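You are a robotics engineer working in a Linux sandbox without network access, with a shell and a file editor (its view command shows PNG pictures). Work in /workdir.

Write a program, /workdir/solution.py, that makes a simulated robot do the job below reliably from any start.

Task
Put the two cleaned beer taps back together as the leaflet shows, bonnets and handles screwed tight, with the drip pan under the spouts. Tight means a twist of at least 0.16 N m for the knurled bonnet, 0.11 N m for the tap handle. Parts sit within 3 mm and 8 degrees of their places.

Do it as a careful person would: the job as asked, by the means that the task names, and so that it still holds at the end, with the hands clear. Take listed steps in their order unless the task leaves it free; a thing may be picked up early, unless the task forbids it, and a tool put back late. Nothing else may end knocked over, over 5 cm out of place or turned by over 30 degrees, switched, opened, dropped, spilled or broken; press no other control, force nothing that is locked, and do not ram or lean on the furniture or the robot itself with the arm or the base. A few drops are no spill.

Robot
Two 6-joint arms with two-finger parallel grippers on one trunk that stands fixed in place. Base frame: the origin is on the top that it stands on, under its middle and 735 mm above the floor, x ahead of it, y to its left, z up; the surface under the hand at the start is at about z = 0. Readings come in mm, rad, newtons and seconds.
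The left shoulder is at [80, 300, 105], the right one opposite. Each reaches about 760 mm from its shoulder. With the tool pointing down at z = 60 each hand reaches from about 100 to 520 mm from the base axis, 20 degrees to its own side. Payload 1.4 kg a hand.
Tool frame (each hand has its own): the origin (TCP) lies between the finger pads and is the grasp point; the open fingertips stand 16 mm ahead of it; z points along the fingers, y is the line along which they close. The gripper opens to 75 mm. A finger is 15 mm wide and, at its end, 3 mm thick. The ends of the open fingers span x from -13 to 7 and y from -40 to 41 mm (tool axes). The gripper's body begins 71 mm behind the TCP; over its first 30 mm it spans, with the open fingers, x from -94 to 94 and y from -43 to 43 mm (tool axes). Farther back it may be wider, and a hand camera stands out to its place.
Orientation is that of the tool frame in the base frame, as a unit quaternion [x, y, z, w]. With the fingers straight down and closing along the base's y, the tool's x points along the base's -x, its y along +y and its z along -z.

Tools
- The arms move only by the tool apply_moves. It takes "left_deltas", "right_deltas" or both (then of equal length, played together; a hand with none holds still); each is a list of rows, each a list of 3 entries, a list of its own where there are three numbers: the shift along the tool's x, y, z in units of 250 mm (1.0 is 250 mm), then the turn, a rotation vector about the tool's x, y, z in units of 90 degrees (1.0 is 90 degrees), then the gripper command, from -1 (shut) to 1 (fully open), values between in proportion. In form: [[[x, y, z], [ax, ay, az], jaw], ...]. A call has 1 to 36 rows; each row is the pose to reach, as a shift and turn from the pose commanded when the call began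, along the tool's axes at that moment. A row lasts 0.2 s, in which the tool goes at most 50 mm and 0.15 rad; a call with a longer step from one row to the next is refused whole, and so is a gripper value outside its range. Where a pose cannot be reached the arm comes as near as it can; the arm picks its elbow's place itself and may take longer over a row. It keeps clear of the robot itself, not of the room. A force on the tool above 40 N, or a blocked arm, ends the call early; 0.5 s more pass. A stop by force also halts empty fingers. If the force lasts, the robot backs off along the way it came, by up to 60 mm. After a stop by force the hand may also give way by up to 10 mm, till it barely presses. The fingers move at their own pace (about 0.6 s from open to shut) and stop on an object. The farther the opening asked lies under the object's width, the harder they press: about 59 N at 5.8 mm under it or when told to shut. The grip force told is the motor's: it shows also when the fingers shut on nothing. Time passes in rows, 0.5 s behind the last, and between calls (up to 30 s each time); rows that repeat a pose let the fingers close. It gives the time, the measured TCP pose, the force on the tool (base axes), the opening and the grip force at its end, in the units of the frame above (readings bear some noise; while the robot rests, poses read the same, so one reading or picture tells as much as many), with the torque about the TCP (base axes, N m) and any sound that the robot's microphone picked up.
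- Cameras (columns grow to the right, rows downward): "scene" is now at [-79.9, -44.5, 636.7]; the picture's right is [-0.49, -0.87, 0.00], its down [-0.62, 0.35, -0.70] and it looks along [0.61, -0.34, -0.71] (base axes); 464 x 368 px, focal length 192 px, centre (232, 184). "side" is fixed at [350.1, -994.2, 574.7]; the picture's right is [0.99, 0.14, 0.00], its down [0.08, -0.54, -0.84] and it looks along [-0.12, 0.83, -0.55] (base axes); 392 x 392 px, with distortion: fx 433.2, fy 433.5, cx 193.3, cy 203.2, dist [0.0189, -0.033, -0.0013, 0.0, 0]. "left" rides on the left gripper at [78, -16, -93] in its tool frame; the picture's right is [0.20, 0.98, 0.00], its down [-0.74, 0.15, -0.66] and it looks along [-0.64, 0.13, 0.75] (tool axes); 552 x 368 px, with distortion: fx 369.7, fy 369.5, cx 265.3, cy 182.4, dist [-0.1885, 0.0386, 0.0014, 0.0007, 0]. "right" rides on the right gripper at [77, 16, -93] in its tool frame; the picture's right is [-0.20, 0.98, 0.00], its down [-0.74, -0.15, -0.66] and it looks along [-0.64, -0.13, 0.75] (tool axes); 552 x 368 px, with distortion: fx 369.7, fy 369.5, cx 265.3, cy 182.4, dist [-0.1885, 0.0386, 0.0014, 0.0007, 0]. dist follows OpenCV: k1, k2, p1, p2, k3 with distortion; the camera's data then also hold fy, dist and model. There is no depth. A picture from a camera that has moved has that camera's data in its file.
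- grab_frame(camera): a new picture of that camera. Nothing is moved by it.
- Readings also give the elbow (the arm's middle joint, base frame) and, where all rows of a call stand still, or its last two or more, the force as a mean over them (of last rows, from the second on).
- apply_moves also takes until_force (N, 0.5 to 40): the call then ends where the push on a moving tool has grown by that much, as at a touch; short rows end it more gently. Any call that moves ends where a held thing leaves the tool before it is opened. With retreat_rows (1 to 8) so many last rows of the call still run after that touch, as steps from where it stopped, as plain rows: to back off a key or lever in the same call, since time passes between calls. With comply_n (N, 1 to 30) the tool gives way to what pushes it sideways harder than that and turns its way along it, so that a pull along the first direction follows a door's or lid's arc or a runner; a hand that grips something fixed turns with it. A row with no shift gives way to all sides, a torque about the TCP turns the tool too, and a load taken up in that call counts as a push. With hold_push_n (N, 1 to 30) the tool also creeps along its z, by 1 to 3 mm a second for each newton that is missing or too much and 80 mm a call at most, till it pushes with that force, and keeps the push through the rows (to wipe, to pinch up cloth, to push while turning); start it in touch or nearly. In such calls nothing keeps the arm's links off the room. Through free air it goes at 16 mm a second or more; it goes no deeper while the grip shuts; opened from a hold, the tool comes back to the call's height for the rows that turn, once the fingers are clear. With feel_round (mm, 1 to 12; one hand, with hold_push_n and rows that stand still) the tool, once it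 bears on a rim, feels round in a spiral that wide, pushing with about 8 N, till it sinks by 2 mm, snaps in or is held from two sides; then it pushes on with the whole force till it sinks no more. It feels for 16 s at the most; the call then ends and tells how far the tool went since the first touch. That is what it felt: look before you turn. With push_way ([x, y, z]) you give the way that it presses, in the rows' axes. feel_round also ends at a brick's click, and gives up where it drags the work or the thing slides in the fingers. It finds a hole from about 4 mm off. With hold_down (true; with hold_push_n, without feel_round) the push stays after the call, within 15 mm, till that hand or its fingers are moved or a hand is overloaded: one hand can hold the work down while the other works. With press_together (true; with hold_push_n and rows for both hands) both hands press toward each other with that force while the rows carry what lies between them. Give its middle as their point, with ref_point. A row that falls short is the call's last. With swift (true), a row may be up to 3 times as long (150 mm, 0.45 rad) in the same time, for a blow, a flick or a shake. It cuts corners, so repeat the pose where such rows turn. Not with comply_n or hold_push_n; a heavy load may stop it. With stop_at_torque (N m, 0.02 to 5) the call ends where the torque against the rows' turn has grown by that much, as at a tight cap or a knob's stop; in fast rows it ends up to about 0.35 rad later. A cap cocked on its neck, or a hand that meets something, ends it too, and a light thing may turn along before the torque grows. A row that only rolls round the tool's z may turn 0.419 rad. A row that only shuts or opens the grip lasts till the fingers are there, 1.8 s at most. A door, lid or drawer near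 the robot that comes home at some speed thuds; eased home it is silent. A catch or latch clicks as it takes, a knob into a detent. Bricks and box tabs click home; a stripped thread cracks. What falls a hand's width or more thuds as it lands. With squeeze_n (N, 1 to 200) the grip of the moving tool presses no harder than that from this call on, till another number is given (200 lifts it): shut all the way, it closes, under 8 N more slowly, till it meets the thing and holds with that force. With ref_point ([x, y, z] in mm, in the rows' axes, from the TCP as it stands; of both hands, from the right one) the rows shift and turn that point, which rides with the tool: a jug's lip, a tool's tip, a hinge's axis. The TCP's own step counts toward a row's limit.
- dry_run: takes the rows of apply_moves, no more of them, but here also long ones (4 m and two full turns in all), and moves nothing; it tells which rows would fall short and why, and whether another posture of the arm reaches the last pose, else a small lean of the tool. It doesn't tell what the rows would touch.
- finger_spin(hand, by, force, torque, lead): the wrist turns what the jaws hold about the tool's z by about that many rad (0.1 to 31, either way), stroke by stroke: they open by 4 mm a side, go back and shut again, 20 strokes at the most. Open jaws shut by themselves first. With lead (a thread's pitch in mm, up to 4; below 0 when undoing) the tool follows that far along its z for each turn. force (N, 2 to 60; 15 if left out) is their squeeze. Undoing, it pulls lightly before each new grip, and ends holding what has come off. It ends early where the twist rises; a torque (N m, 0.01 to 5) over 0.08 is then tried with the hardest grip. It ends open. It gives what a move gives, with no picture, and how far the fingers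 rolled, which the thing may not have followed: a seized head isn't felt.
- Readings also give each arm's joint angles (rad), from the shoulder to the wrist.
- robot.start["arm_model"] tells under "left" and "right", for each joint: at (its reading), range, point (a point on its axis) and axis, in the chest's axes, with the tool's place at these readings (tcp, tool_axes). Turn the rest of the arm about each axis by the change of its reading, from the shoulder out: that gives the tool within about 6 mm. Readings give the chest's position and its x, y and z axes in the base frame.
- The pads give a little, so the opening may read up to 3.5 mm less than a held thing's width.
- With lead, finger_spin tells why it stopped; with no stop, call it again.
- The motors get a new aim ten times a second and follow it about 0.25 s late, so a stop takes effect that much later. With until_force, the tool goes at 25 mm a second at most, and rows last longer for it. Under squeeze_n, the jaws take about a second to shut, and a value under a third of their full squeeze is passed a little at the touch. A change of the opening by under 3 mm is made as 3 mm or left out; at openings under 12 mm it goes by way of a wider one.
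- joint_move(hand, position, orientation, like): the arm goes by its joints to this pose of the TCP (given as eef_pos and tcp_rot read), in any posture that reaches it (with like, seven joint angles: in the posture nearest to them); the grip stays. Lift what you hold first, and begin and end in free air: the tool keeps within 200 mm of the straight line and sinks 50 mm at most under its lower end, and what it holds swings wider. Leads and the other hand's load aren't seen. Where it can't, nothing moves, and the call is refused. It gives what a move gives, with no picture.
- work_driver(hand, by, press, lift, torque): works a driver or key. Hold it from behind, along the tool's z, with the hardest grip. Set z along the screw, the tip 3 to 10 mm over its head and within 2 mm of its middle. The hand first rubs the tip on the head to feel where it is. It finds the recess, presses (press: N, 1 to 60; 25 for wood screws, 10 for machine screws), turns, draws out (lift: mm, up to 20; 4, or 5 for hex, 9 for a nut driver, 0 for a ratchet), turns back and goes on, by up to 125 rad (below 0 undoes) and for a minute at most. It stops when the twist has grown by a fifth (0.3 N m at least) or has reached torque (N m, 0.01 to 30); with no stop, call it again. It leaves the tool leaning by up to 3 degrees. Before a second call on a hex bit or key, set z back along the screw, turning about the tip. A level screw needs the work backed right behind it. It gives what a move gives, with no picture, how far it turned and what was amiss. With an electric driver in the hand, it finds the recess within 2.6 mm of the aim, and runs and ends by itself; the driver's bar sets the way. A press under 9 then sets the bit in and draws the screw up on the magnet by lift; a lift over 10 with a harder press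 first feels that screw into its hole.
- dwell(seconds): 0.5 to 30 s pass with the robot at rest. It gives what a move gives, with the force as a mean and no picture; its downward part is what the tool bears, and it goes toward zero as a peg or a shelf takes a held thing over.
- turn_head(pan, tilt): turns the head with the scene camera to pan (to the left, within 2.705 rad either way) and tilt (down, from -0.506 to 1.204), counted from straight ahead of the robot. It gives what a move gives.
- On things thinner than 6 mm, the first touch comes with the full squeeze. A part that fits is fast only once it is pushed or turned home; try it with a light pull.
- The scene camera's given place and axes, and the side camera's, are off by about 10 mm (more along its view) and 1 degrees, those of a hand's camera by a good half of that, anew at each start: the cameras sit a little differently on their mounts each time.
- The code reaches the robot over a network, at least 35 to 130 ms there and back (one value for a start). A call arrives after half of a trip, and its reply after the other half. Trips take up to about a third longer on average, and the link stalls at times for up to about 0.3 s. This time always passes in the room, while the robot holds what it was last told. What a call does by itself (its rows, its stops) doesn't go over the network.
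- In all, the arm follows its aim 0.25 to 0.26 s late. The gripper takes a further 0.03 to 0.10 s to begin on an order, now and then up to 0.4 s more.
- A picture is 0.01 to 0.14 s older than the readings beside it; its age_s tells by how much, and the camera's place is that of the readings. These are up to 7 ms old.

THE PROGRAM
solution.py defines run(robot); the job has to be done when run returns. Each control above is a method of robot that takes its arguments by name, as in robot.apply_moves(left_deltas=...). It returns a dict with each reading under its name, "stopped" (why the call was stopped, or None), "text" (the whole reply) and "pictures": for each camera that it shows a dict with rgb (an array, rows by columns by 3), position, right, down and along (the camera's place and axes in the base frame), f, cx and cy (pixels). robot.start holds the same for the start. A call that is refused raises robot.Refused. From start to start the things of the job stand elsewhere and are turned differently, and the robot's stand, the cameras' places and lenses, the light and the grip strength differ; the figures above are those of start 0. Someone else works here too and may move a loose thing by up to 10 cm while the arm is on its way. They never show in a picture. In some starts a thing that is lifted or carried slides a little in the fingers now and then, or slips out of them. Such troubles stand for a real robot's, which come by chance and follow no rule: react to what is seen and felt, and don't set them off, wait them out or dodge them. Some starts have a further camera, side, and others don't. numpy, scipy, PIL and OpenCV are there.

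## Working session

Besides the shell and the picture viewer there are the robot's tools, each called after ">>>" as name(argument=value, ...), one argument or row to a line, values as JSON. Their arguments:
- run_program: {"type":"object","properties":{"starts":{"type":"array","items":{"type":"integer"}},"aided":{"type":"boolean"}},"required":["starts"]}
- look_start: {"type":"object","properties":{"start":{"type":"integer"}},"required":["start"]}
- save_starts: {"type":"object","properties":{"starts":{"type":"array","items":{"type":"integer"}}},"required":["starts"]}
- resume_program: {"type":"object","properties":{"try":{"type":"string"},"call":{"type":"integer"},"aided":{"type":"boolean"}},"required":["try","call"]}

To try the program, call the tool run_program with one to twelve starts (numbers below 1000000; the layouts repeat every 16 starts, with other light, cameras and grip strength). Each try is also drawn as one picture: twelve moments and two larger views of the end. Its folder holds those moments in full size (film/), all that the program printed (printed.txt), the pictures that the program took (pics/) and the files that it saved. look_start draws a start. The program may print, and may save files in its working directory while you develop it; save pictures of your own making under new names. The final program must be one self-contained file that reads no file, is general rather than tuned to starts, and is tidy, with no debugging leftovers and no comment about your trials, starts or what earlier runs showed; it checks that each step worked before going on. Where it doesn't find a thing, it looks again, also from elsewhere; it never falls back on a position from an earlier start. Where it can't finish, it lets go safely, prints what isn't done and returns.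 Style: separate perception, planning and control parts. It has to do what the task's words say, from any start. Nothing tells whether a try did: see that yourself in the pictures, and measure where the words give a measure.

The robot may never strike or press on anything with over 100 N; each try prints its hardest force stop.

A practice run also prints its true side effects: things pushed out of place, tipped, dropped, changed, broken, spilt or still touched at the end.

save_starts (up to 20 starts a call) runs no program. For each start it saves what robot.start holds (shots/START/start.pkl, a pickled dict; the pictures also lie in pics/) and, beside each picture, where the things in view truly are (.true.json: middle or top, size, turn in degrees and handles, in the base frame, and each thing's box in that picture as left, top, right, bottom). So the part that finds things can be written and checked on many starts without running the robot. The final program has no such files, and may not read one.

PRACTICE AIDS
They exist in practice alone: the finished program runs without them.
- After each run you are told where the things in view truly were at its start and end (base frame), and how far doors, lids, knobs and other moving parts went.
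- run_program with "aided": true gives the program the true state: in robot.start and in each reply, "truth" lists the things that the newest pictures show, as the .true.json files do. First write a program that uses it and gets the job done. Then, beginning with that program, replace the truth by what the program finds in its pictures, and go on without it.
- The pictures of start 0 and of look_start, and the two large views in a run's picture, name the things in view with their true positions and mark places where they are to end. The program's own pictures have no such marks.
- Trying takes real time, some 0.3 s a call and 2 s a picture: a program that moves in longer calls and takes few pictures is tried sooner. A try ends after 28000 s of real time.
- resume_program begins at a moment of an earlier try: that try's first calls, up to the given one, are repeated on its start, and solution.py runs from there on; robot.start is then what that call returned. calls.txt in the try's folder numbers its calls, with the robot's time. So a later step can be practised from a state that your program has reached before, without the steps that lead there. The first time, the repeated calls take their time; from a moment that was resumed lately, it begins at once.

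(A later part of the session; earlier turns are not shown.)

```bash
cd /workdir && cat src/30_picture.py src/32_fingers.py
```

```text
# ======================================================================================
# Perception: pictures and edges
# ======================================================================================

class Picture:
    """One camera picture with its lens."""

    def __init__(self, data):
        self.rgb = np.asarray(data["rgb"], np.float32)
        self.sharp = cv2.GaussianBlur(self.rgb, (0, 0), 0.6)
        self.size = np.array(self.rgb.shape[1::-1])
        self.focal = np.array([data["f"], data.get("fy", data["f"])])
        self.centre = np.array([data["cx"], data["cy"]])
        self.distortion = np.asarray(data.get("dist", np.zeros(5)), float)
        axes = np.array([data["right"], data["down"], data["along"]]).T
        self.told_pose = pose(data["position"], Rotation.from_matrix(axes).as_matrix())
        self._edge_maps = None

    def project(self, camera, points):
        local = (points - camera[:3, 3]) @ camera[:3, :3]
        depth = np.maximum(local[..., 2], 1.0)
        return self.through_lens(local[..., 0] / depth, local[..., 1] / depth)

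    def through_lens(self, x, y):
        squared = np.minimum(x * x + y * y, 2.0)
        k1, k2, p1, p2, k3 = self.distortion
        scale = 1 + squared * (k1 + squared * (k2 + squared * k3))
        bent = np.stack([x * scale + 2 * p1 * x * y + p2 * (squared + 2 * x * x),
                         y * scale + 2 * p2 * x * y + p1 * (squared + 2 * y * y)], -1)
        return bent * self.focal + self.centre

    def holds(self, pixels, border=3):
        return ((pixels >= border) & (pixels < self.size - 1 - border)).all(-1)

    def rays(self, camera, pixels):
        lens = np.array([[self.focal[0], 0, self.centre[0]], [0, self.focal[1], self.centre[1]], [0, 0, 1]])
        flat = cv2.undistortPoints(np.array(pixels, float).reshape(-1, 1, 2), lens, self.distortion).reshape(-1, 2)
        return np.c_[flat, np.ones(len(flat))] @ camera[:3, :3].T

    def edges_across(self, pixels, normals, reach):
        """Along each normal: the offsets at which the picture has an edge, and how clear each is (0 to 1)."""
        steps = np.arange(-reach - 1, reach + 1.01, 0.5)
        profiles = 0
        for side in (-1, 0, 1):
            spots = (pixels + side * normals[:, ::-1] * [-1, 1])[:, None] + steps[:, None] * normals[:, None]
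            profiles = profiles + cv2.remap(self.sharp, spots.astype(np.float32), None, cv2.INTER_CUBIC, borderMode=cv2.BORDER_REPLICATE)
        slope = np.linalg.norm(profiles[:, 4:] - profiles[:, :-4], axis=2) / 6
        before, here, after = slope[:, :-2], slope[:, 1:-1], slope[:, 2:]
        peak = (here > before) & (here >= after) & (here > 2.0)
        offsets = steps[3:-3] + 0.25 * (before - after) / np.where(peak, before - 2 * here + after, -np.inf)
        return offsets, peak * here / (here + 8)

    def edge_maps(self):
        """How clearly each pixel lies on an edge, for eight directions of the edge's normal."""
        if self._edge_maps is None:
            soft = cv2.GaussianBlur(self.rgb, (0, 0), 1.3)
            dx, dy = cv2.Sobel(soft, -1, 1, 0, scale=1 / 8), cv2.Sobel(soft, -1, 0, 1, scale=1 / 8)
            xx, xy, yy = (dx * dx).sum(2), (dx * dy).sum(2), (dy * dy).sum(2)
            slopes = np.array([np.sqrt(np.maximum(xx * c * c + 2 * xy * c * s + yy * s * s, 0))
                               for c, s in zip(np.cos(np.arange(8) * np.pi / 8), np.sin(np.arange(8) * np.pi / 8))], np.float32)
            clear = np.maximum(slopes - np.roll(slopes, 4, axis=0), 0)
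            self._edge_maps = clear / (clear + 4)
        return self._edge_maps

    def edge_score(self, pixels, normals, covered=None):
        """The mean edge clarity under outlines (last axis: their points); unseen points count a little."""
        directions = np.round(np.arctan2(normals[..., 1], normals[..., 0]) / (np.pi / 8)).astype(int) % 8
        seen = self.holds(pixels, 1)
        columns, rows = np.moveaxis(np.clip(pixels + 0.5, 0, self.size - 1).astype(int), -1, 0)
        if covered is not None:
            seen &= ~covered[rows, columns]
        return np.where(seen, self.edge_maps()[directions, rows, columns], 0.12).mean(-1)


class Outline:
    """Points on the visible edges of shapes, as a camera sees them."""

    def __init__(self, picture, camera, points, tangents, owners=None):
        self.points = points
        self.owners = np.zeros(len(points), int) if owners is None else owners
        self.pixels = picture.project(camera, points)
        slopes = np.stack([picture.project(camera, points + 0.01 * axis) - self.pixels for axis in np.eye(3)], -1) / 0.01
        along = unit(np.einsum("nij,nj->ni", slopes, tangents))
        self.normals = along[:, ::-1] * [1, -1]
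        self.gradients = np.einsum("ni,nij->nj", self.normals, slopes)

    def __len__(self):
        return len(self.points)

    def keep(self, chosen):
        for name in ("points", "owners", "pixels", "normals", "gradients"):
            setattr(self, name, getattr(self, name)[chosen])
        return self

    def keep_seen(self, picture, covered=None):
        self.keep(picture.holds(self.pixels))
        if covered is not None:
            self.keep(~covered[self.pixels[:, 1].astype(int), self.pixels[:, 0].astype(int)])
        return self

    def motion(self, pivot):
        """How far each edge point moves across itself, in pixels, per twist of its shape about the pivot."""
        return np.c_[self.gradients, cross(self.points - pivot, self.gradients)]


def nearest_edges(edges, expected, blur):
    """The edge near each expected offset, and the trust (0 to 1) that there is one."""
    offsets, clarity = edges
    weights = clarity * np.exp(-0.5 * ((offsets - expected[:, None]) / blur) ** 2)
    total = weights.sum(1)
    return (weights * offsets).sum(1) / np.maximum(total, 1e-12), total / (total + 0.15)


def clarity_near(picture, outline, shifts):
    """The mean edge clarity under the outline, for each shift of it in pixels."""
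    offsets, clarity = picture.edges_across(outline.pixels, outline.normals, 5)
    expected = (np.array(shifts, float) @ outline.normals.T)[..., None]
    return np.minimum((clarity * np.exp(-0.5 * ((offsets - expected) / 0.7) ** 2)).sum(2), 1).mean(1)


def fit_to_edges(outline_at, picture, covariance, blurs, start=None):
    """Finds the change of some parameters that lays an outline on the picture's edges.

    outline_at(change) gives the outline, its motion per parameter and each point's weight.
    Returns the change, its covariance, the last outline and the trust in each of its points.
    """
    change = np.zeros(len(covariance)) if start is None else start.copy()
    prior = information = np.linalg.inv(covariance)
    for blur in blurs:
        outline, motion, weights = outline_at(change)
        trust, step = np.zeros(len(outline)), np.zeros(len(change))
        if not len(outline):
            break
        edges = picture.edges_across(outline.pixels, outline.normals, int(2.5 * blur + 2))
        for _ in range(6):
            offsets, trust = nearest_edges(edges, motion @ step, blur)
            weighted = motion.T * (trust * weights / min(blur, 1.5) ** 2)
            information = prior + weighted @ motion
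            step = np.linalg.solve(information, weighted @ offsets - prior @ change)
        change = change + step
    return change, np.linalg.inv(information), outline, trust


def search_edges(picture, outline, motion, weights, covariance, starts=150):
    """The change of parameters, sought from many starts a few pixels apart, that lays an outline on the most edges."""
    values, vectors = np.linalg.eigh(covariance)
    root = vectors * np.sqrt(np.maximum(values, 0))
    _, sizes, ways = np.linalg.svd(motion @ root / np.sqrt(len(motion)), full_matrices=False)
    ways, sizes = root @ ways[sizes > 0.25].T, sizes[sizes > 0.25]
    basis, rows, reach = motion @ ways, np.arange(len(motion)), 20
    offsets, clarity = picture.edges_across(outline.pixels, outline.normals, reach + 0.5)
    steps = np.arange(-reach, reach + 0.1, 0.5)
    trials = np.random.default_rng(0).normal(size=(starts, len(sizes))) * np.minimum(1, 3.5 / sizes) * np.linspace(0, 1.4, starts)[:, None]
    products = (basis[:, :, None] * basis[:, None]).reshape(len(basis), -1)
    for blur in (2.0, 1.3, 0.8):
        kernel = np.exp(-0.5 * ((steps[:, None] - steps) / blur) ** 2)
        total = clarity @ kernel
        nearest, trust = (clarity * offsets) @ kernel / np.maximum(total, 1e-9), weights[:, None] * total / (total + 0.15)
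        for _ in range(5):
            columns = np.clip(np.round((trials @ basis.T + reach) * 2).astype(int), 0, len(steps) - 1)
            trusted = trust[rows, columns]
            information = (trusted @ products).reshape(starts, len(sizes), len(sizes)) + np.eye(len(sizes))
            trials = np.linalg.solve(information, ((trusted * nearest[rows, columns]) @ basis)[..., None])[..., 0]
    return ways @ trials[(np.minimum(total[rows, columns], 1) @ weights - 0.1 * (trials ** 2).sum(1)).argmax()]


def silhouette(picture, camera, hulls, grow=0):
    """The pixels covered by the convex hulls of these sets of points."""
    mask = np.zeros(picture.rgb.shape[:2], np.uint8)
    for points in hulls:
        local = carry(inverse(camera), points)
        hull = cv2.convexHull((local[:, :2] / np.maximum(local[:, 2:], 1)).astype(np.float32))[:, 0]
        border = np.linspace(hull, np.roll(hull, -1, axis=0), 40, axis=1).reshape(-1, 2)
        pixels = picture.through_lens(*np.clip(border, -1.3, 1.3).T)
        cv2.fillPoly(mask, [(pixels * 8).astype(np.int32)], 1, shift=3)
    if grow:
        mask = cv2.dilate(mask, cv2.getStructuringElement(cv2.MORPH_ELLIPSE, (2 * grow + 1, 2 * grow + 1)))
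    return mask > 0


def finger_corners(opening, side):
    return (FINGER_CORNERS + [0, opening / 2, 0]) * [1, side, 1]


def finger_hulls(opening):
    return [finger_corners(opening, side)[piece] for side in (1, -1) for piece in FINGER_PIECES] + [PALM.corners()]


def finger_outline(picture, mount, opening):
    points, tangents = [], []
    for side in (1, -1):
        corners = finger_corners(opening, side)
        for first, second in FINGER_EDGES:
            way = corners[second] - corners[first]
            count = max(3, int(np.linalg.norm(way) / 1.5))
            points.append(corners[first] + np.outer((np.arange(count) + 1) / (count + 1), way))
            tangents.append(np.tile(way, (count, 1)))
    outline = Outline(picture, mount, np.vstack(points), np.vstack(tangents))
    outline.keep(picture.holds(outline.pixels, 5))
    mask = silhouette(picture, mount, finger_hulls(opening))
    inside = [mask[tuple((outline.pixels + gap * outline.normals + 0.5).astype(int).T[::-1])] for gap in (-3, 3)]
    return outline.keep(inside[0] != inside[1])


def best_shift(picture, outline, reach, covered=None, rolls=(0.0,)):
    """How far each outline point moves across itself under the shift and roll that suit the picture best."""
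    thinned = slice(None, None, max(1, len(outline) // 250))
    middle = outline.pixels.mean(0)
    sideways = (outline.pixels - middle)[:, ::-1] * [-1, 1]
    steps = np.arange(-(reach // 2) * 2, reach + 1, 2)
    shifts = np.stack(np.meshgrid(steps, steps), -1).reshape(-1, 1, 2)
    scores = np.array([picture.edge_score((outline.pixels + roll * sideways)[thinned] + shifts, outline.normals[thinned], covered)
                       for roll in rolls])
    roll, shift = np.unravel_index(scores.argmax(), scores.shape)
    return ((shifts[shift] + rolls[roll] * sideways) * outline.normals).sum(1)


def change_for(offsets, motion, covariance):
    """The likeliest change of parameters that moves an outline by about these offsets."""
    weighted = motion.T * (10 / len(offsets))
    return np.linalg.solve(np.linalg.inv(covariance) + weighted @ motion, weighted @ offsets)


def fit_fingers(picture, opening, mount, covariance, depth=None):
    """Refines the camera's pose in the tool frame; with a depth, starts from a wide search that much nearer."""
    def outline_at(change):
        camera = nudged(mount, change)
        outline = finger_outline(picture, camera, opening)
        return outline, -outline.motion(camera[:3, 3]), np.full(len(outline), 0.5)

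    start, blurs = np.zeros(6), (2.5, 1.5, 0.8)
    if depth is not None:
        start[:3], blurs = depth * mount[:3, 2], (6, 4) + blurs
        for reach in (40, 12):
            outline, motion, _ = outline_at(start)
            start += change_for(best_shift(picture, outline, reach, rolls=(-0.03, 0, 0.03)), motion, covariance)
    change, covariance, _, trust = fit_to_edges(outline_at, picture, covariance, blurs, start)
    return trust.mean(), nudged(mount, change), covariance


def find_mount(shots, told_mount):
    """The hand camera's true pose in the tool frame, from (picture, opening) pairs; None if the fingers don't show."""
    covariance = np.diag([7.0] * 3 + [0.01] * 3) ** 2
    fits = [fit_fingers(*shots[0], told_mount, covariance, depth) for depth in range(-18, 19, 6)]
    match, mount, covariance = max(fits, key=lambda fit: fit[0])
    for shot in shots[1:]:
        match, mount, covariance = fit_fingers(*shot, mount, covariance)
    return mount if match > 0.6 else None
```

```bash
cd /workdir && cat src/34_world.py src/36_search.py
```

```text
# ======================================================================================
# Perception: where the things are, and what the arm's errors are
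# ======================================================================================

STANDING = (0.1, 0.002, 0.002)
GOOD_MATCH = 0.5


class Thing:
    """A thing of some kind with its pose; match and seen tell how it showed in the last picture."""

    def __init__(self, kind, frame):
        self.kind, self.pose = kind, frame
        self.match, self.seen, self.sightings = 0.0, 0, 0

    @property
    def position(self):
        return self.pose[:3, 3]

    def point(self, x=0.0, y=0.0, z=0.0):
        return carry(self.pose, [x, y, z])

    def shows(self):
        return self.seen >= 10 and self.match >= GOOD_MATCH


class View:
    """A hand camera picture with the arm's state, and the pixels that the hand and its load cover."""

    def __init__(self, picture, joints, sense, fingers):
        self.picture, self.joints, self.sense = picture, joints, sense
        self.fingers = self.covered = fingers


def outline_of(picture, camera, placed, covered=None, blockers=(), spacing=4):
    """The outline of (kind, pose) pairs, less what they, the blockers and the covered pixels hide."""
    eye = camera[:3, 3]
    points, tangents, owners, solids = [np.zeros((0, 3))], [np.zeros((0, 3))], [np.zeros(0, int)], []
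    for index, (kind, frame) in enumerate(list(placed) + list(blockers)):
        local_eye = carry(inverse(frame), eye)
        for solid in SOLIDS[kind]:
            way = carry(frame, solid.centre) - eye
            distance = np.linalg.norm(way)
            if way @ camera[:3, 2] < 0.65 * distance - solid.radius:
                continue
            solids.append((solid, frame, way))
            if index < len(placed):
                spots, ways = solid.edges(local_eye, spacing * distance / picture.focal[0])
                points.append(carry(frame, spots))
                tangents.append(ways @ frame[:3, :3].T)
                owners.append(np.full(len(spots), index))
    outline = Outline(picture, camera, np.vstack(points), np.vstack(tangents), np.concatenate(owners))
    outline.keep(unit(outline.points - eye) @ camera[:3, 2] > 0.65).keep_seen(picture, covered)
    rays, hidden = unit(outline.points - eye), np.zeros(len(outline), bool)
    for solid, frame, way in solids:
        near = ~hidden & (way @ way - (rays @ way) ** 2 < solid.radius ** 2)
        if near.any():
            back = inverse(frame)
            hidden[near] = solid.hides(carry(back, outline.points[near]), carry(back, eye))
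    return outline.keep(~hidden)


def point_weights(outline, kinds):
    """Neighbouring edge points err alike, so each thing counts as a limited number of them."""
    counts = np.bincount(outline.owners, minlength=len(kinds))
    limits = np.array([{"stand": 90, "pan": 50}.get(kind, 25) for kind in kinds])
    return np.minimum(1, limits / np.maximum(counts, 1))[outline.owners]


class World:
    """A Kalman filter over the arm's errors and the poses of the things."""

    def __init__(self, arm):
        self.arm, self.things = arm, []
        self.covariance = np.diag(arm.spread ** 2)
        self.last_joints = arm.chain.rest

    def slot(self, thing):
        start = len(self.arm.errors) + 6 * self.things.index(thing)
        return slice(start, start + 6)

    def of_kind(self, kind):
        return [thing for thing in self.things if thing.kind == kind]

    def spread(self, thing):
        return np.sqrt(np.diag(self.covariance)[self.slot(thing)])

    def _following(self, thing, leader):
        """The twist of a thing per twist of another one that carries it."""
        matrix = np.eye(6)
        matrix[:3, 3:] = cross(np.eye(3), thing.position - leader.position).T
        return matrix

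    def add(self, thing, spread, on=None):
        size = len(self.covariance)
        grow = np.vstack([np.eye(size), np.zeros((6, size))])
        if on is not None:
            grow[size:, self.slot(on)] = self._following(thing, on)
        self.covariance = grow @ self.covariance @ grow.T
        self.covariance[size:, size:] += np.diag(np.square(spread))
        self.things.append(thing)
        return thing

    def remove(self, thing):
        kept = np.delete(np.arange(len(self.covariance)), self.slot(thing))
        self.covariance = self.covariance[np.ix_(kept, kept)]
        self.things.remove(thing)

    def loosen(self, thing, spread, riders=()):
        """Allows for a move of the thing, and of those that ride on it."""
        moves = np.zeros((len(self.covariance), 6))
        for each in (thing, *riders):
            moves[self.slot(each)] = self._following(each, thing) * spread
        self.covariance += moves @ moves.T

    def _let_drift(self, joints):
        """The arm's unexplained errors change as it moves."""
        travel = np.abs(joints - self.last_joints)
        kept = np.full(6, 0.96 * np.exp(-travel.max() / 0.3))
        kept[0] *= np.exp(-travel[0] / 0.01)
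        slot = self.arm.slot["drift"]
        self.arm.errors[slot] *= kept
        self.covariance[slot] *= kept[:, None]
        self.covariance[:, slot] *= kept
        self.covariance[slot, slot] += np.diag((1 - kept ** 2) * self.arm.spread[slot] ** 2)
        self.last_joints = joints

    def camera(self, view):
        return self.arm.camera(view.joints, view.sense)[0]

    def _outline(self, view, things, change):
        count = len(self.arm.errors)
        before = self.arm.errors
        self.arm.errors = before + change[:count]
        camera, twists = self.arm.camera(view.joints, view.sense)
        self.arm.errors = before
        placed = [(thing.kind, nudged(thing.pose, change[self.slot(thing)])) for thing in things]
        others = [(thing.kind, thing.pose) for thing in self.things if thing not in things]
        outline = outline_of(view.picture, camera, placed, view.covered, others)
        motion = np.zeros((len(outline), len(change)))
        motion[:, :count] = -outline.motion(camera[:3, 3]) @ twists
        for index, thing in enumerate(things):
            own = outline.owners == index
            motion[own, self.slot(thing)] = outline.motion(placed[index][1][:3, 3])[own]
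        return outline, motion, point_weights(outline, [thing.kind for thing in things])

    def _fit(self, view, things, covariance):
        """The score of the best fit under this covariance, and what fit_to_edges tells of it."""
        def outline_at(change):
            return self._outline(view, things, change)

        start = np.zeros(len(covariance))
        outline, motion, weights = outline_at(start)
        spread = np.percentile(np.sqrt(((motion @ covariance) * motion).sum(1)), 80) if len(outline) >= 10 else 0
        for reach, rolls in ((min(60, int(3 * spread)), np.arange(-4, 5) * 0.025), (10, (-0.015, 0, 0.015))) if spread > 5 else ():
            if len(outline) >= 10:
                start += change_for(best_shift(view.picture, outline, reach, view.covered, rolls), motion, covariance)
                outline, motion, weights = outline_at(start)
        for _ in range(int(spread > 1.5) + int(spread > 5)):
            if len(outline) >= 10:
                start += search_edges(view.picture, outline, motion, weights, covariance)
                outline, motion, weights = outline_at(start)
        change, covariance, outline, trust = fit_to_edges(outline_at, view.picture, covariance, (1.4, 0.8), start)
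        weights = point_weights(outline, [thing.kind for thing in things])
        return trust @ weights / (weights.sum() + 5), change, covariance, outline, trust

    def _doubted(self):
        """The covariance if the arm's errors were much less well known than the pictures so far suggest."""
        covariance, count = self.covariance.copy(), len(self.arm.errors)
        covariance[:count, :count] += np.diag((0.25 * self.arm.spread) ** 2)
        return covariance

    def observe(self, view, things=None):
        """Corrects the estimate by the edges of these things. Those that don't fit the picture are left out."""
        self._let_drift(view.joints)
        things = list(self.things if things is None else things)
        fit = self._fit(view, things, self.covariance)
        if fit[0] < 0.68 and len(fit[3]) > 100:
            fit = max(fit, self._fit(view, things, self._doubted()), key=lambda each: each[0] + 0.04 * (each is fit))
        while True:
            _, change, covariance, outline, trust = fit
            for index, thing in enumerate(things):
                own = outline.owners == index
                thing.seen, thing.match = own.sum(), trust[own].mean() if own.any() else 0.0
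            fitting = [thing for thing in things if thing.seen < 10 or thing.shows()]
            if len(fitting) == len(things):
                break
            if not fitting:
                return
            things = fitting
            fit = self._fit(view, things, self.covariance)
        self.arm.errors = self.arm.errors + change[:len(self.arm.errors)]
        for thing in self.things:
            thing.pose = nudged(thing.pose, change[self.slot(thing)])
        self.covariance = (covariance + covariance.T) / 2


class Load(Thing):
    """The part in the hand, with its pose in the tool frame. It may slide and swivel between the pads."""

    SLIP = np.array([1.0, 0.25, 1.0, 0.012, 0.03, 0.012])

    def __init__(self, kind, frame, grip_point):
        super().__init__(kind, frame)
        self.grip_point = grip_point
        self.covariance = np.diag((0.6 * self.SLIP) ** 2)

    def hulls(self):
        return [carry(self.pose, solid.corners()) for solid in SOLIDS[self.kind]]

    def _moved(self, change):
        return shifted(turned(self.pose, self.grip_point, change[3:]), change[:3])

    def _fit(self, view, mount, covariance, reach):
        def outline_at(change):
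            outline = outline_of(view.picture, mount, [(self.kind, self._moved(change))], view.fingers, spacing=3)
            return outline, outline.motion(self.grip_point + change[:3]), point_weights(outline, [self.kind])

        start = np.zeros(6)
        outline, motion, weights = outline_at(start)
        if reach > 10 and len(outline) >= 10:
            start = change_for(best_shift(view.picture, outline, reach, view.fingers), motion, covariance)
            outline, motion, weights = outline_at(start)
        if reach and len(outline) >= 10:
            start += search_edges(view.picture, outline, motion, weights, covariance)
        change, covariance, outline, trust = fit_to_edges(outline_at, view.picture, covariance, (1.5, 0.8), start)
        if len(outline) < 10:
            return 0.0, 0.0, len(outline), change, covariance
        return clarity_near(view.picture, outline_at(change)[0], [(0, 0)])[0], trust.mean(), len(outline), change, covariance

    def observe(self, view, mount):
        """Corrects the pose by the picture, allowing for a slip if that suits it clearly better."""
        steady = self._fit(view, mount, self.covariance + np.diag((0.2 * self.SLIP) ** 2), 0)
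        loose = self.covariance + np.diag((self.SLIP * [3, 1, 3, 2, 4, 2]) ** 2)
        slipped = max((self._fit(view, mount, loose, reach) for reach in (10, 30)), key=lambda fit: fit[0])
        _, self.match, self.seen, change, covariance = slipped if slipped[0] > steady[0] + 0.05 else steady
        if self.shows():
            self.pose, self.covariance = self._moved(change), covariance
        view.covered = view.fingers | silhouette(view.picture, mount, self.hulls(), 3)


def tongue_scores(view, mount, lever, yaws):
    """How well the picture shows the tongue of the held lever at each of these turns about its stem."""
    shifts = grid(np.arange(-1.5, 1.6, 0.5), np.arange(-1.5, 1.6, 0.5))[:, :2]
    outlines = [outline_of(view.picture, mount, [("tongue", lever.pose @ upright(0, yaw))], view.fingers, [("lever", lever.pose)], 2) for yaw in yaws]
    return np.array([clarity_near(view.picture, outline, shifts).max() if len(outline) else 0.0 for outline in outlines])


# ======================================================================================
# Perception: searching by colour
# ======================================================================================

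def ramp(values, low, high):
    return np.clip((values - low) / (high - low), 0, 1)


def sample(image, picture, pixels, covered=None):
    """The image's values at these pixels; NaN where they can't be seen."""
    columns, rows = np.moveaxis(np.clip(pixels + 0.5, 0, picture.size - 1).astype(int), -1, 0)
    seen = picture.holds(pixels, 1)
    if covered is not None:
        seen &= ~covered[rows, columns]
    values = image[rows, columns]
    return np.where(seen.reshape(seen.shape + (1,) * (values.ndim - seen.ndim)), values, np.nan)


def mean_seen(values, share=0.6):
    """The mean over the last axis; NaN where too few values were seen."""
    count = np.isfinite(values).sum(-1)
    return np.where(count >= share * values.shape[-1], np.nansum(values, -1) / np.maximum(count, 1), np.nan)


def board_grid(board, step, margin=0.0):
    half = np.array(BOARD_SIZE[:2]) / 2 + margin
    return carry(board, grid(np.arange(-half[0], half[0], step), np.arange(-half[1], half[1], step)))


def colour_cues(picture, camera, board, covered=None):
    """Maps from 0 to 1 of the things' colours, judged against the grey of the board."""
    logs = np.log(picture.sharp + 6)
    greys = sample(logs, picture, picture.project(camera, board_grid(board, 8, -25)), covered)
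    greys = greys[np.isfinite(greys[:, 0])]
    if len(greys) < 10:
        return None
    logs = logs - np.median(greys, axis=0)
    light, red, yellow = logs.mean(2), logs[..., 0] - logs[..., 1], logs[..., 1] - logs[..., 2]
    return {
        "red": ramp(red - np.maximum(yellow, 0), 0.35, 0.65),
        "white": ramp(light, 0.15, 0.35) * ramp(red + yellow, 0.55, 0.4),
        "brass": ramp(yellow - 0.5 * red, 0.35, 0.55),
        "dark wood": ramp(red, 0.2, 0.32) * ramp(red, 0.85, 0.65) * ramp(yellow - red, 0.1, -0.02) * ramp(light, 0.1, -0.15),
        "light wood": ramp(yellow, 0.12, 0.22) * ramp(red, 0.05, 0.13) * ramp(yellow, 0.7, 0.5) * ramp(light, -0.6, -0.3),
        "dark": ramp(light, -0.4, -0.8) * ramp(np.hypot(red, yellow), 0.3, 0.2),
        "grey": ramp(np.hypot(red, yellow), 0.2, 0.1) * ramp(light, 0.45, 0.25) * ramp(light, -1.3, -0.9),
    }


def best_places(scores, places, least, apart, most=4):
    scores, found = np.nan_to_num(scores, nan=-1.0), []
    while len(found) < most and len(scores) and scores.max() > least:
        best = scores.argmax()
        found.append((scores[best], places[best]))
        scores = np.where(np.linalg.norm(places - places[best], axis=1) < apart, -1.0, scores)
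    return found


def contrast(cue, picture, camera, places, inside, outside, covered=None):
    """For a shape at each place: how much more of the cue lies on its inside points than on those around it."""
    means = [mean_seen(sample(cue, picture, picture.project(camera, places[:, None] + points), covered)) for points in (inside, outside)]
    return means[0] - means[1]


def find_board_and_stand(picture):
    """The rough poses of the board and the stand in the work frame, from an overview picture; or None."""
    camera = shifted(picture.told_pose, -UP * BOARD_SIZE[2])
    logs = np.log(cv2.GaussianBlur(picture.rgb, (0, 0), 1.2) + 6)
    greyness = np.clip(logs[..., 2] - logs[..., 0], -0.6, 0.1)

    def border(inset):
        x, y = np.array(BOARD_SIZE[:2]) / 2 - inset
        return np.vstack([grid([-x, x], np.linspace(-y, y, 9)), grid(np.linspace(-x, x, 6)[1:-1], [-y, y])])

    def best_pose(cue, places, yaws, inside, outside):
        scores = np.array([contrast(cue, picture, camera, places, carry(upright(0, yaw), inside), carry(upright(0, yaw), outside)) for yaw in yaws])
        yaw, place = np.unravel_index(np.nan_to_num(scores, nan=-1.0).argmax(), scores.shape)
        return scores[yaw, place], upright(places[place], yaws[yaw])

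    yaws = np.radians(np.arange(-48, 49, 6))
    _, board = best_pose(greyness, grid(np.arange(200, 601, 20), np.arange(-600, 601, 20)), yaws, border(30), border(-30))
    near = np.arange(-32, 33, 4)
    score, board = best_pose(greyness, board[:3, 3] + grid(near, near), heading(board) + np.radians(np.arange(-6, 7)), border(8), border(-8))
    cues = colour_cues(picture, camera, board)
    if not score > 0.1 or cues is None:
        return None
    places = board_grid(board, 3, -50)
    brass = np.vstack([grid([55], np.linspace(-68, 68, 8), 100), np.linspace([50, 0, 30], [50, 0, 75], 5)])
    places = places[mean_seen(sample(cues["brass"], picture, picture.project(camera, places[:, None] + brass))) > 0.25]
    score, stand = best_by_edges(picture, camera, "stand", places, heading(board) + np.radians(np.arange(-30, 31, 3)))
    return (board, stand) if score > 0.2 else None


def best_by_edges(picture, camera, kind, places, yaws, covered=None):
    """The score and the pose, among these places and headings, at which a thing's edges suit the picture best."""
    best = (0.0, None)
    middle = places.mean(0) if len(places) else None
    for yaw in yaws if len(places) else ():
        frame = upright(middle, yaw)
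        eye = carry(inverse(frame), camera[:3, 3])
        points, tangents = (np.vstack(each) for each in zip(*[solid.edges(eye, 3.0) for solid in SOLIDS[kind]]))
        shown = ~np.any([solid.hides(points, eye) for solid in SOLIDS[kind]], axis=0)
        thinned = slice(None, None, max(1, shown.sum() // 120))
        points, tangents = points[shown][thinned] @ frame[:3, :3].T, unit(tangents[shown][thinned]) @ frame[:3, :3].T
        pixels = picture.project(camera, places[:, None] + points)
        normals = (picture.project(camera, places[:, None] + points + tangents) - pixels)[..., ::-1] * [1, -1]
        scores = picture.edge_score(pixels, normals, covered)
        if scores.max() > best[0]:
            best = (scores.max(), upright(places[scores.argmax()], yaw))
    return best


# For each small part: its colour, points within it, points on the board around it, and the height of its base.
PATTERNS = {
    "seal": ("red", circle(7.4, 3.5), circle(17, 0), PEG_TOP),
    "ring": ("white", circle(6.7, 5.5), circle(17, 0), PEG_TOP),
    "bonnet": ("brass", np.vstack([circle(13, 19), circle(13, 3)]), circle(32, 8), 0.0),
    "holder": ("light wood", np.vstack([circle(11.5, 15), circle(10, 3)]), circle(26, 7), 0.0),
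    "handle": ("dark wood", np.vstack([circle(6, z, 4) for z in (26, 36, 46, 56)]), circle(22, 4), 0.0),
}


def candidates(kind, view, camera, board, cues):
    """The poses at which the picture may show a thing of this kind, the likeliest first."""
    def share(colour, points):
        pixels = view.picture.project(camera, places[:, None] + points)
        return mean_seen(sample(cues[colour], view.picture, pixels, view.covered))

    if kind == "pan":
        places = board_grid(board, 3, 5)
        places = places[share("dark", circle(14, 12)) > 0.25]
        places = places[share("grey", circle(48, 5)) > 0.4]
        score, frame = best_by_edges(view.picture, camera, kind, places, np.radians(np.arange(-90, 90, 4)), view.covered)
        return [frame] if score > 0.4 else []
    colour, inside, outside, height = PATTERNS[kind]
    places = board_grid(board, 2.5, 10) + UP * height
    places = places[share(colour, inside[::3]) > 0.3]
    places = places[share("grey", outside) > 0.55]
    scores = share(colour, inside) - share(colour, outside)
    if kind == "handle":
        ferrule = share("brass", circle(5, 6, 6))
        scores = np.minimum(scores, ferrule) + 0.1 * (scores + ferrule)
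    return [upright(place) for _, place in best_places(scores, places, 0.45, 25)]


def near(things, position, reach):
    return [thing for thing in things if np.linalg.norm((thing.position - position)[:2]) < reach]


def discover_levers(world, view):
    """Looks for levers that stand in the holders in view."""
    for holder in world.of_kind("holder"):
        if holder.shows() and not near(world.of_kind("lever"), holder.position, 15):
            lever = world.add(Thing("lever", upright(holder.point(z=BALL_IN_HOLDER))), (0.4, 0.4, 0.3, 0.03, 0.03, 1e-3), holder)
            world.observe(view, [lever])
            if not (lever.shows() and lever.match > 0.6):
                world.remove(lever)
    for lever in world.of_kind("lever"):
        lever.sightings += lever.shows()


def discover(world, view, board, kinds):
    """Searches the view for things of these kinds: a known one gains a sighting, a new one joins the world."""
    camera = world.camera(view)
    cues = colour_cues(view.picture, camera, board, view.covered)
    if cues is None:
        return
    for stand in world.of_kind("stand"):
        steel = silhouette(view.picture, camera, [carry(stand.pose, solid.corners()) for solid in SOLIDS["stand"]], 2)
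        for colour in set(cues) - {"red", "grey"}:
            cues[colour][steel] = 0

    for kind in kinds:
        if kind == "lever":
            discover_levers(world, view)
            continue
        for frame in candidates(kind, view, camera, board, cues):
            known = [thing for thing in near(world.of_kind(kind), frame[:3, 3], 8) if thing.shows()]
            if not known:
                height = 4.0 if kind in ("seal", "ring") else STANDING[0]
                new = world.add(Thing(kind, frame), (4, 4, height, *STANDING[1:], 0.06 if kind == "pan" else 1e-3))
                world.observe(view, [new])
                rivals = near([thing for thing in world.things if thing is not new], new.position, 70 if kind == "pan" else 18)
                rivals = [thing for thing in rivals if thing.kind == kind or (kind != "pan" and thing.kind not in ("stand", "lever"))]
                wins = new.shows() and new.match > max([0.7] + [thing.match + 0.04 for thing in rivals])
                for thing in rivals if wins else [new]:
                    world.remove(thing)
                known = [new] if wins else []
            for thing in known:
                thing.sightings += 1
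```

```bash
cd /workdir && cat src/40_plan.py src/50_servo.py
```

```text
# ======================================================================================
# Planning
# ======================================================================================

def tool_pose(position, yaw, pitch):
    """The tool pointing down, its fingertips swung forward by the pitch, facing along the yaw."""
    return pose(position, rotation(UP * yaw) @ rotation([0, -pitch, 0]) @ np.diag([-1.0, 1.0, -1.0]))


def by_tip(tip, yaw, pitch):
    """The tool pose that has the middle of the fingertips' ends at this point."""
    tool = tool_pose(tip, yaw, pitch)
    return shifted(tool, -tool[:3, :3] @ TIP)


def level(yaw):
    return np.array([np.cos(yaw), np.sin(yaw), 0.0])


SKINS = {kind: np.vstack([solid.skin() for solid in solids]) for kind, solids in SOLIDS.items()}
DIRECTIONS = unit(np.delete(np.indices((3, 3, 3)).reshape(3, -1).T - 1.0, 13, axis=0))
TRAVEL_GAP = 14.0


def leaned(tool, pivot, bearing, angle):
    """The tool swung about the pivot so that it points farther out along the bearing."""
    return turned(tool, pivot, -angle * level(bearing + np.pi / 2))


def holding(load, tool, position, axis=UP):
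    """The tool pose nearest to the given one that has its load at this position, along this axis."""
    present = (tool @ load.pose)[:3, 2]
    tool = turned(tool, tool[:3, 3], unit(cross(present, axis)) * np.arccos(np.clip(present @ axis, -1, 1)))
    return shifted(tool, position - carry(tool, load.position))


class Room:
    """Tells how far the hand and its load keep from the things and the board."""

    def __init__(self, things, opening, load=None):
        self.points = np.vstack([carry(thing.pose, SKINS[thing.kind]) for thing in things])
        pieces = finger_hulls(opening) + [WRIST.corners(), HAND_CAMERA.corners()] + (load.hulls() if load else [])
        pieces += [(FINGER_BASE.corners() + [0, opening / 2, 0]) * [1, side, 1] for side in (1, -1)]
        self.corners = np.vstack(pieces)
        self.pieces = []
        for piece in pieces:
            normals = np.unique(np.vstack([ConvexHull(piece).equations[:, :3], DIRECTIONS]).round(3), axis=0)
            self.pieces.append((piece.min(0) - 30, piece.max(0) + 30, normals, (piece @ normals.T).max(0)))

    def gap(self, tool):
        local = carry(inverse(tool), self.points)
        local = local[(np.abs(local) < 220).all(1)]
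        gap = min(30.0, carry(tool, self.corners)[:, 2].min())
        for low, high, normals, extents in self.pieces:
            near = local[((local > low) & (local < high)).all(1)]
            if len(near):
                gap = min(gap, (near @ normals.T - extents).max(1).min())
        return gap


class Planner:
    """Turns true tool poses into joint angles and finds ways between them."""

    def __init__(self, world):
        self.world, self.arm, self.chain = world, world.arm, world.arm.chain
        self.foot = self.chain.pivots[0] * [1, 1, 0]

    def bearing(self, point):
        return np.arctan2(point[1] - self.foot[1], point[0] - self.foot[0])

    def joints_for(self, tool, guess=None, margin=0.025):
        """The joint angles for this pose, or None if it is out of reach."""
        if guess is None:
            bearing = self.bearing(tool[:3, 3])
            roll = wrapped(bearing - np.arctan2(tool[1, 1], tool[0, 1]) + np.pi / 2)
            guess = self.arm.USUAL_POSTURE + [bearing, 0, 0, 0, 0, roll]
        joints = self.chain.solve(tool, guess, self.arm.forward)
        return joints if joints is not None and self.chain.margin(joints) >= margin and self._spares_itself(joints) else None

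    def _spares_itself(self, joints):
        tool, pivots, _ = self.chain.forward(joints)
        trunk = np.vstack([np.linspace(self.foot, pivots[1], 5), np.linspace(pivots[1], pivots[2], 12)])
        return np.linalg.norm(trunk - carry(tool, self.arm.mount[:3, 3]), axis=1).min() > 90

    def nearest(self, tool, margin=0.05):
        """Joint angles for this position, with the tool leaned no more than its reach requires; or None."""
        for angle in sorted(np.radians(np.arange(-20, 41, 2)), key=abs):
            joints = self.joints_for(leaned(tool, tool[:3, 3], self.bearing(tool[:3, 3]), angle), margin=margin)
            if joints is not None:
                return joints
        return None

    def _ways_out(self, joints):
        """Ways from a pose into free air: none, straight up, and up and back toward the arm's foot."""
        tool = self.arm.forward(joints)[0]
        outward = level(self.bearing(tool[:3, 3]))
        back = -outward * max(0.0, (tool[:3, 3] - self.foot) @ outward - 200)
        lists = [[UP * rise] for rise in (25, 60, 100, 150, 200)]
        lists += [[UP * rise, UP * rise + back] for rise in (25, 70, 120)] + [[back], [back, back + UP * 110]]
        ways = [[self.nearest(shifted(tool, shift)) for shift in shifts] for shifts in lists]
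        return [[joints]] + [[joints] + way for way in ways if all(stop is not None for stop in way)]

    def route(self, start, goal, room):
        """The shortest clear way between two postures, as a list of postures after the first."""
        ends = [self.arm.forward(joints)[0] for joints in (start, goal)]
        end_gaps, known = [room.gap(end) - 1.5 for end in ends], {}

        def clear(first, second):
            key = (id(first), id(second))
            if key not in known:
                steps = np.linspace(first, second, 2 + int(np.abs(second - first).max() / 0.03))
                tools = (self.arm.forward(joints)[0] for joints in steps)
                known[key] = all(room.gap(tool) >= min(TRAVEL_GAP, *(gap + 0.15 * np.linalg.norm((tool - end)[:3, 3]) for gap, end in zip(end_gaps, ends)))
                                 for tool in tools)
            return known[key]

        if clear(start, goal):
            return [goal]
        ways_in = self._ways_out(goal)
        ways = [out + back[::-1] for out in self._ways_out(start) for back in ways_in]
        for way in sorted(ways, key=lambda way: np.abs(np.diff(way, axis=0) * [1.5, 1.5, 1, 0.5, 0.5, 0.3]).max(1).sum()):
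            if all(clear(first, second) for first, second in zip(way, way[1:])):
                return way[1:]
        raise Trouble("there is no clear way")

    def least_pitch(self, tools_at, wish):
        """The smallest pitch from the wish on at which all of tools_at(pitch) are within reach."""
        for pitch in wish + np.radians(np.arange(0, 40)):
            if all(self.joints_for(tool, margin=0.045) is not None for tool in tools_at(pitch)):
                return pitch
        raise Trouble("a place is out of reach")

    def widest_stroke(self, tip, room):
        """The pitch at which the tool swings farthest about the vertical through this tip, and the least and most yaw."""
        def limit(pitch, sense):
            yaw = None
            for trial in self.bearing(tip) + sense * np.arange(0, 1.35, 0.1):
                tool = by_tip(tip, trial, pitch)
                if self.joints_for(tool, margin=0.06) is None or room.gap(tool) < 10:
                    break
                yaw = trial
            return yaw

        options = [(pitch, limit(pitch, -1), limit(pitch, 1)) for pitch in np.radians(np.arange(8, 41, 4))]
        options = [option for option in options if option[1] is not None]
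        if not options:
            raise Trouble("there is no room to turn the hand")
        return max(options, key=lambda option: option[2] - option[1] - 2.2 * option[0])

    def roomiest(self, tip, yaws, pitch, room):
        """The yaw with which the tool comes down to this tip most freely; the earlier ones are preferred."""
        def merit(yaw):
            tools = [by_tip(tip + UP * rise, yaw, pitch) for rise in (0, 15, 40)]
            if any(self.joints_for(tool, margin=0.08) is None for tool in tools):
                return -np.inf
            return sum(min(room.gap(tool), 12) for tool in tools) - 0.5 * list(yaws).index(yaw)

        return max(yaws, key=merit)

    def outlook(self, bearing, distance, height, pitch):
        return tool_pose(self.foot + distance * level(bearing) + UP * height, bearing, np.radians(pitch))

    def survey(self, board, stand, rise=0):
        """Poses for looking over the board, from the stand outward to either end."""
        ends = sorted(self.bearing(carry(board, [0, side * BOARD_SIZE[1] / 2, 0])) for side in (1, -1))
        middle = self.bearing(stand[:3, 3])
        outward = [np.linspace(middle, end, 4)[1:] for end in (ends[1] - 0.1, ends[0] + 0.05)]
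        stops = [(middle, 205, 16), (middle, 165, 6)]
        for bearings in outward:
            stops += [(bearing, 205, 18) for bearing in bearings] + [(bearing + 0.1, 165, 6) for bearing in bearings[::-1]]
        return [self.outlook(bearing, 215 - rise / 2, height + rise, pitch) for bearing, height, pitch in stops]

    def around(self, point):
        """Poses for looking at the board around a point, those with no room for the hand left out."""
        bearing, distance = self.bearing(point), np.linalg.norm((point - self.foot)[:2])
        stops = [self.outlook(bearing + turn, max(190, distance - back), 150, 8)
                 for turn, back in ((0, 60), (0, 130), (0.25, 80), (-0.25, 80), (0, -10))]
        room = Room(self.world.things, FULL_OPENING)
        return [stop for stop in stops if room.gap(stop) > TRAVEL_GAP]
# ======================================================================================
# Control: the arm
# ======================================================================================

FRICTION = np.array([0.006, 0.016, 0.017, 0.015, 0.012, 0.013])
SHAKE_SIGNS = np.array([1, 1, -1, 1, -1, 1])
MOST_ROWS = 36


class Servo:
    """Drives one arm by joint angles. Each joint trails its command by its friction."""

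    def __init__(self, robot, hand, chain):
        self.robot, self.hand, self.chain = robot, hand, chain
        self.command, self.joints, self.sense = chain.rest.copy(), chain.rest.copy(), np.zeros(6)
        self.reply, self.jaw, self.squeeze = robot.start, FULL_OPENING, 200
        self.sag = np.zeros(6)

    def reading(self, name):
        return np.array(self.reply[f"{self.hand}_{name}"])

    @property
    def opening(self):
        return float(self.reading("opening"))

    def told_tool(self):
        return pose(self.reading("eef_pos"), Rotation.from_quat(self.reading("tcp_rot")).as_matrix())

    def _take(self, reply):
        self.reply = reply
        told = self.reading("joint angles")[JOINTS]
        joints = self.chain.solve(self.told_tool(), told)
        joints = told if joints is None or np.abs(joints - told).max() > 0.01 else joints
        self.sense = np.clip(self.sense + (joints - self.joints) / 0.003, -1, 1)
        self.joints = joints

    def _divided(self, commands):
        """The commands, with more put between those that lie farther apart than a row may go."""
        rows, last = [], self.command
        for command in commands:
            step = twist_between(self.chain.forward(last)[0], self.chain.forward(command)[0])
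            count = 1 + int(max(np.linalg.norm(step[:3]) / 45, np.linalg.norm(step[3:]) / 0.145))
            rows += [last + (command - last) * (i + 1) / count for i in range(count)]
            last = command
        return rows

    def play(self, commands, jaw=None):
        """Sends joint commands, one a row, and an opening for the fingers."""
        commands = self._divided(np.clip(commands + self.sag, self.chain.low + 0.002, self.chain.high - 0.002))
        self.jaw = self.jaw if jaw is None else float(np.clip(jaw, 0, FULL_OPENING))
        for first in range(0, len(commands), MOST_ROWS):
            back, rows = inverse(self.chain.forward(self.command)[0]), []
            for command in commands[first:first + MOST_ROWS]:
                step = back @ self.chain.forward(command)[0]
                rows.append([(step[:3, 3] / 250).tolist(), (rotation_vector(step[:3, :3]) / (np.pi / 2)).tolist(), 2 * self.jaw / FULL_OPENING - 1])
            self._take(self.robot.apply_moves(**{f"{self.hand}_deltas": rows}, squeeze_n=self.squeeze))
            self.command, reason = command, self.reply["stopped"]
            if reason:
                self.rest()
                raise Trouble(f"the arm {reason}")

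    def rest(self):
        """Commands the arm to stay where it is, which makes the commanded pose known again after a stop."""
        self.command = np.clip(self.joints, self.chain.low + 0.002, self.chain.high - 0.002)
        tool = self.chain.forward(self.command)[0]
        self._take(self.robot.joint_move(hand=self.hand, position=tool[:3, 3].tolist(), orientation=Rotation.from_matrix(tool[:3, :3]).as_quat().tolist(),
                                         like=self.reading("joint angles").tolist()))

    def leading(self, path):
        """The commands that draw the joints along a path against their friction."""
        commands, expected = [], self.joints.copy()
        for joints in path:
            way = joints - expected
            moving = np.abs(way) > 0.001
            commands.append(joints + FRICTION * np.sign(way) * moving)
            expected = np.where(moving, joints, expected)
        return np.array(commands)

    def stepped(self, waypoints, pace):
        """A path through the waypoints in rows of at most this pace in mm, and a turn to match."""
        path, last = [], self.joints
        for joints in waypoints:
            step = twist_between(self.chain.forward(last)[0], self.chain.forward(joints)[0])
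            turn = max(np.linalg.norm(step[3:]), np.abs(joints - last).max())
            count = int(max(np.linalg.norm(step[:3]) / pace, turn / min(0.07, pace / 250))) + 1
            path += [last + (joints - last) * (i + 1) / count for i in range(count)]
            last = joints

    def follow(self, waypoints, pace=20.0, jaw=None):
        self.play(self.leading(self.stepped(waypoints, pace)), jaw)

    def shake_to(self, target, chosen=1.0, strongest=1.6, rows=12):
        """Rocks the chosen joints about the target with a dying swing, so that friction leaves them near it.

        What they still lack is taken for sag and made up for from then on, so the hand has to be in free air.
        """
        swings = np.linspace(strongest, 0.8, rows) * (-1) ** (np.arange(rows) // 2)
        self.play(np.vstack([target + np.outer(swings, FRICTION * SHAKE_SIGNS * chosen), target]))
        self.sense = self.sense * (1 - chosen)
        error = (target - self.joints) * chosen
        self.sag = np.clip(self.sag + error - np.clip(error, -0.002, 0.002), -0.03, 0.03)
        return np.abs(error).max()

    def shake_along(self, path, chosen=1.0, strength=1.1):
        """Follows a path while rocking the chosen joints just enough to keep them from sticking."""
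        swings = strength * (-1) ** (np.arange(len(path)) // 2)
        self.play(np.vstack([path + np.outer(swings, FRICTION * SHAKE_SIGNS * chosen), path[-1]]))
        self.sense = self.sense * (1 - chosen)

    def grip(self, opening, force=200):
        self.squeeze = force
        self.play(np.tile(self.command - self.sag, (2, 1)), opening)

    def picture(self, camera):
        return Picture(self.robot.grab_frame(camera=camera)["pictures"][camera])
```

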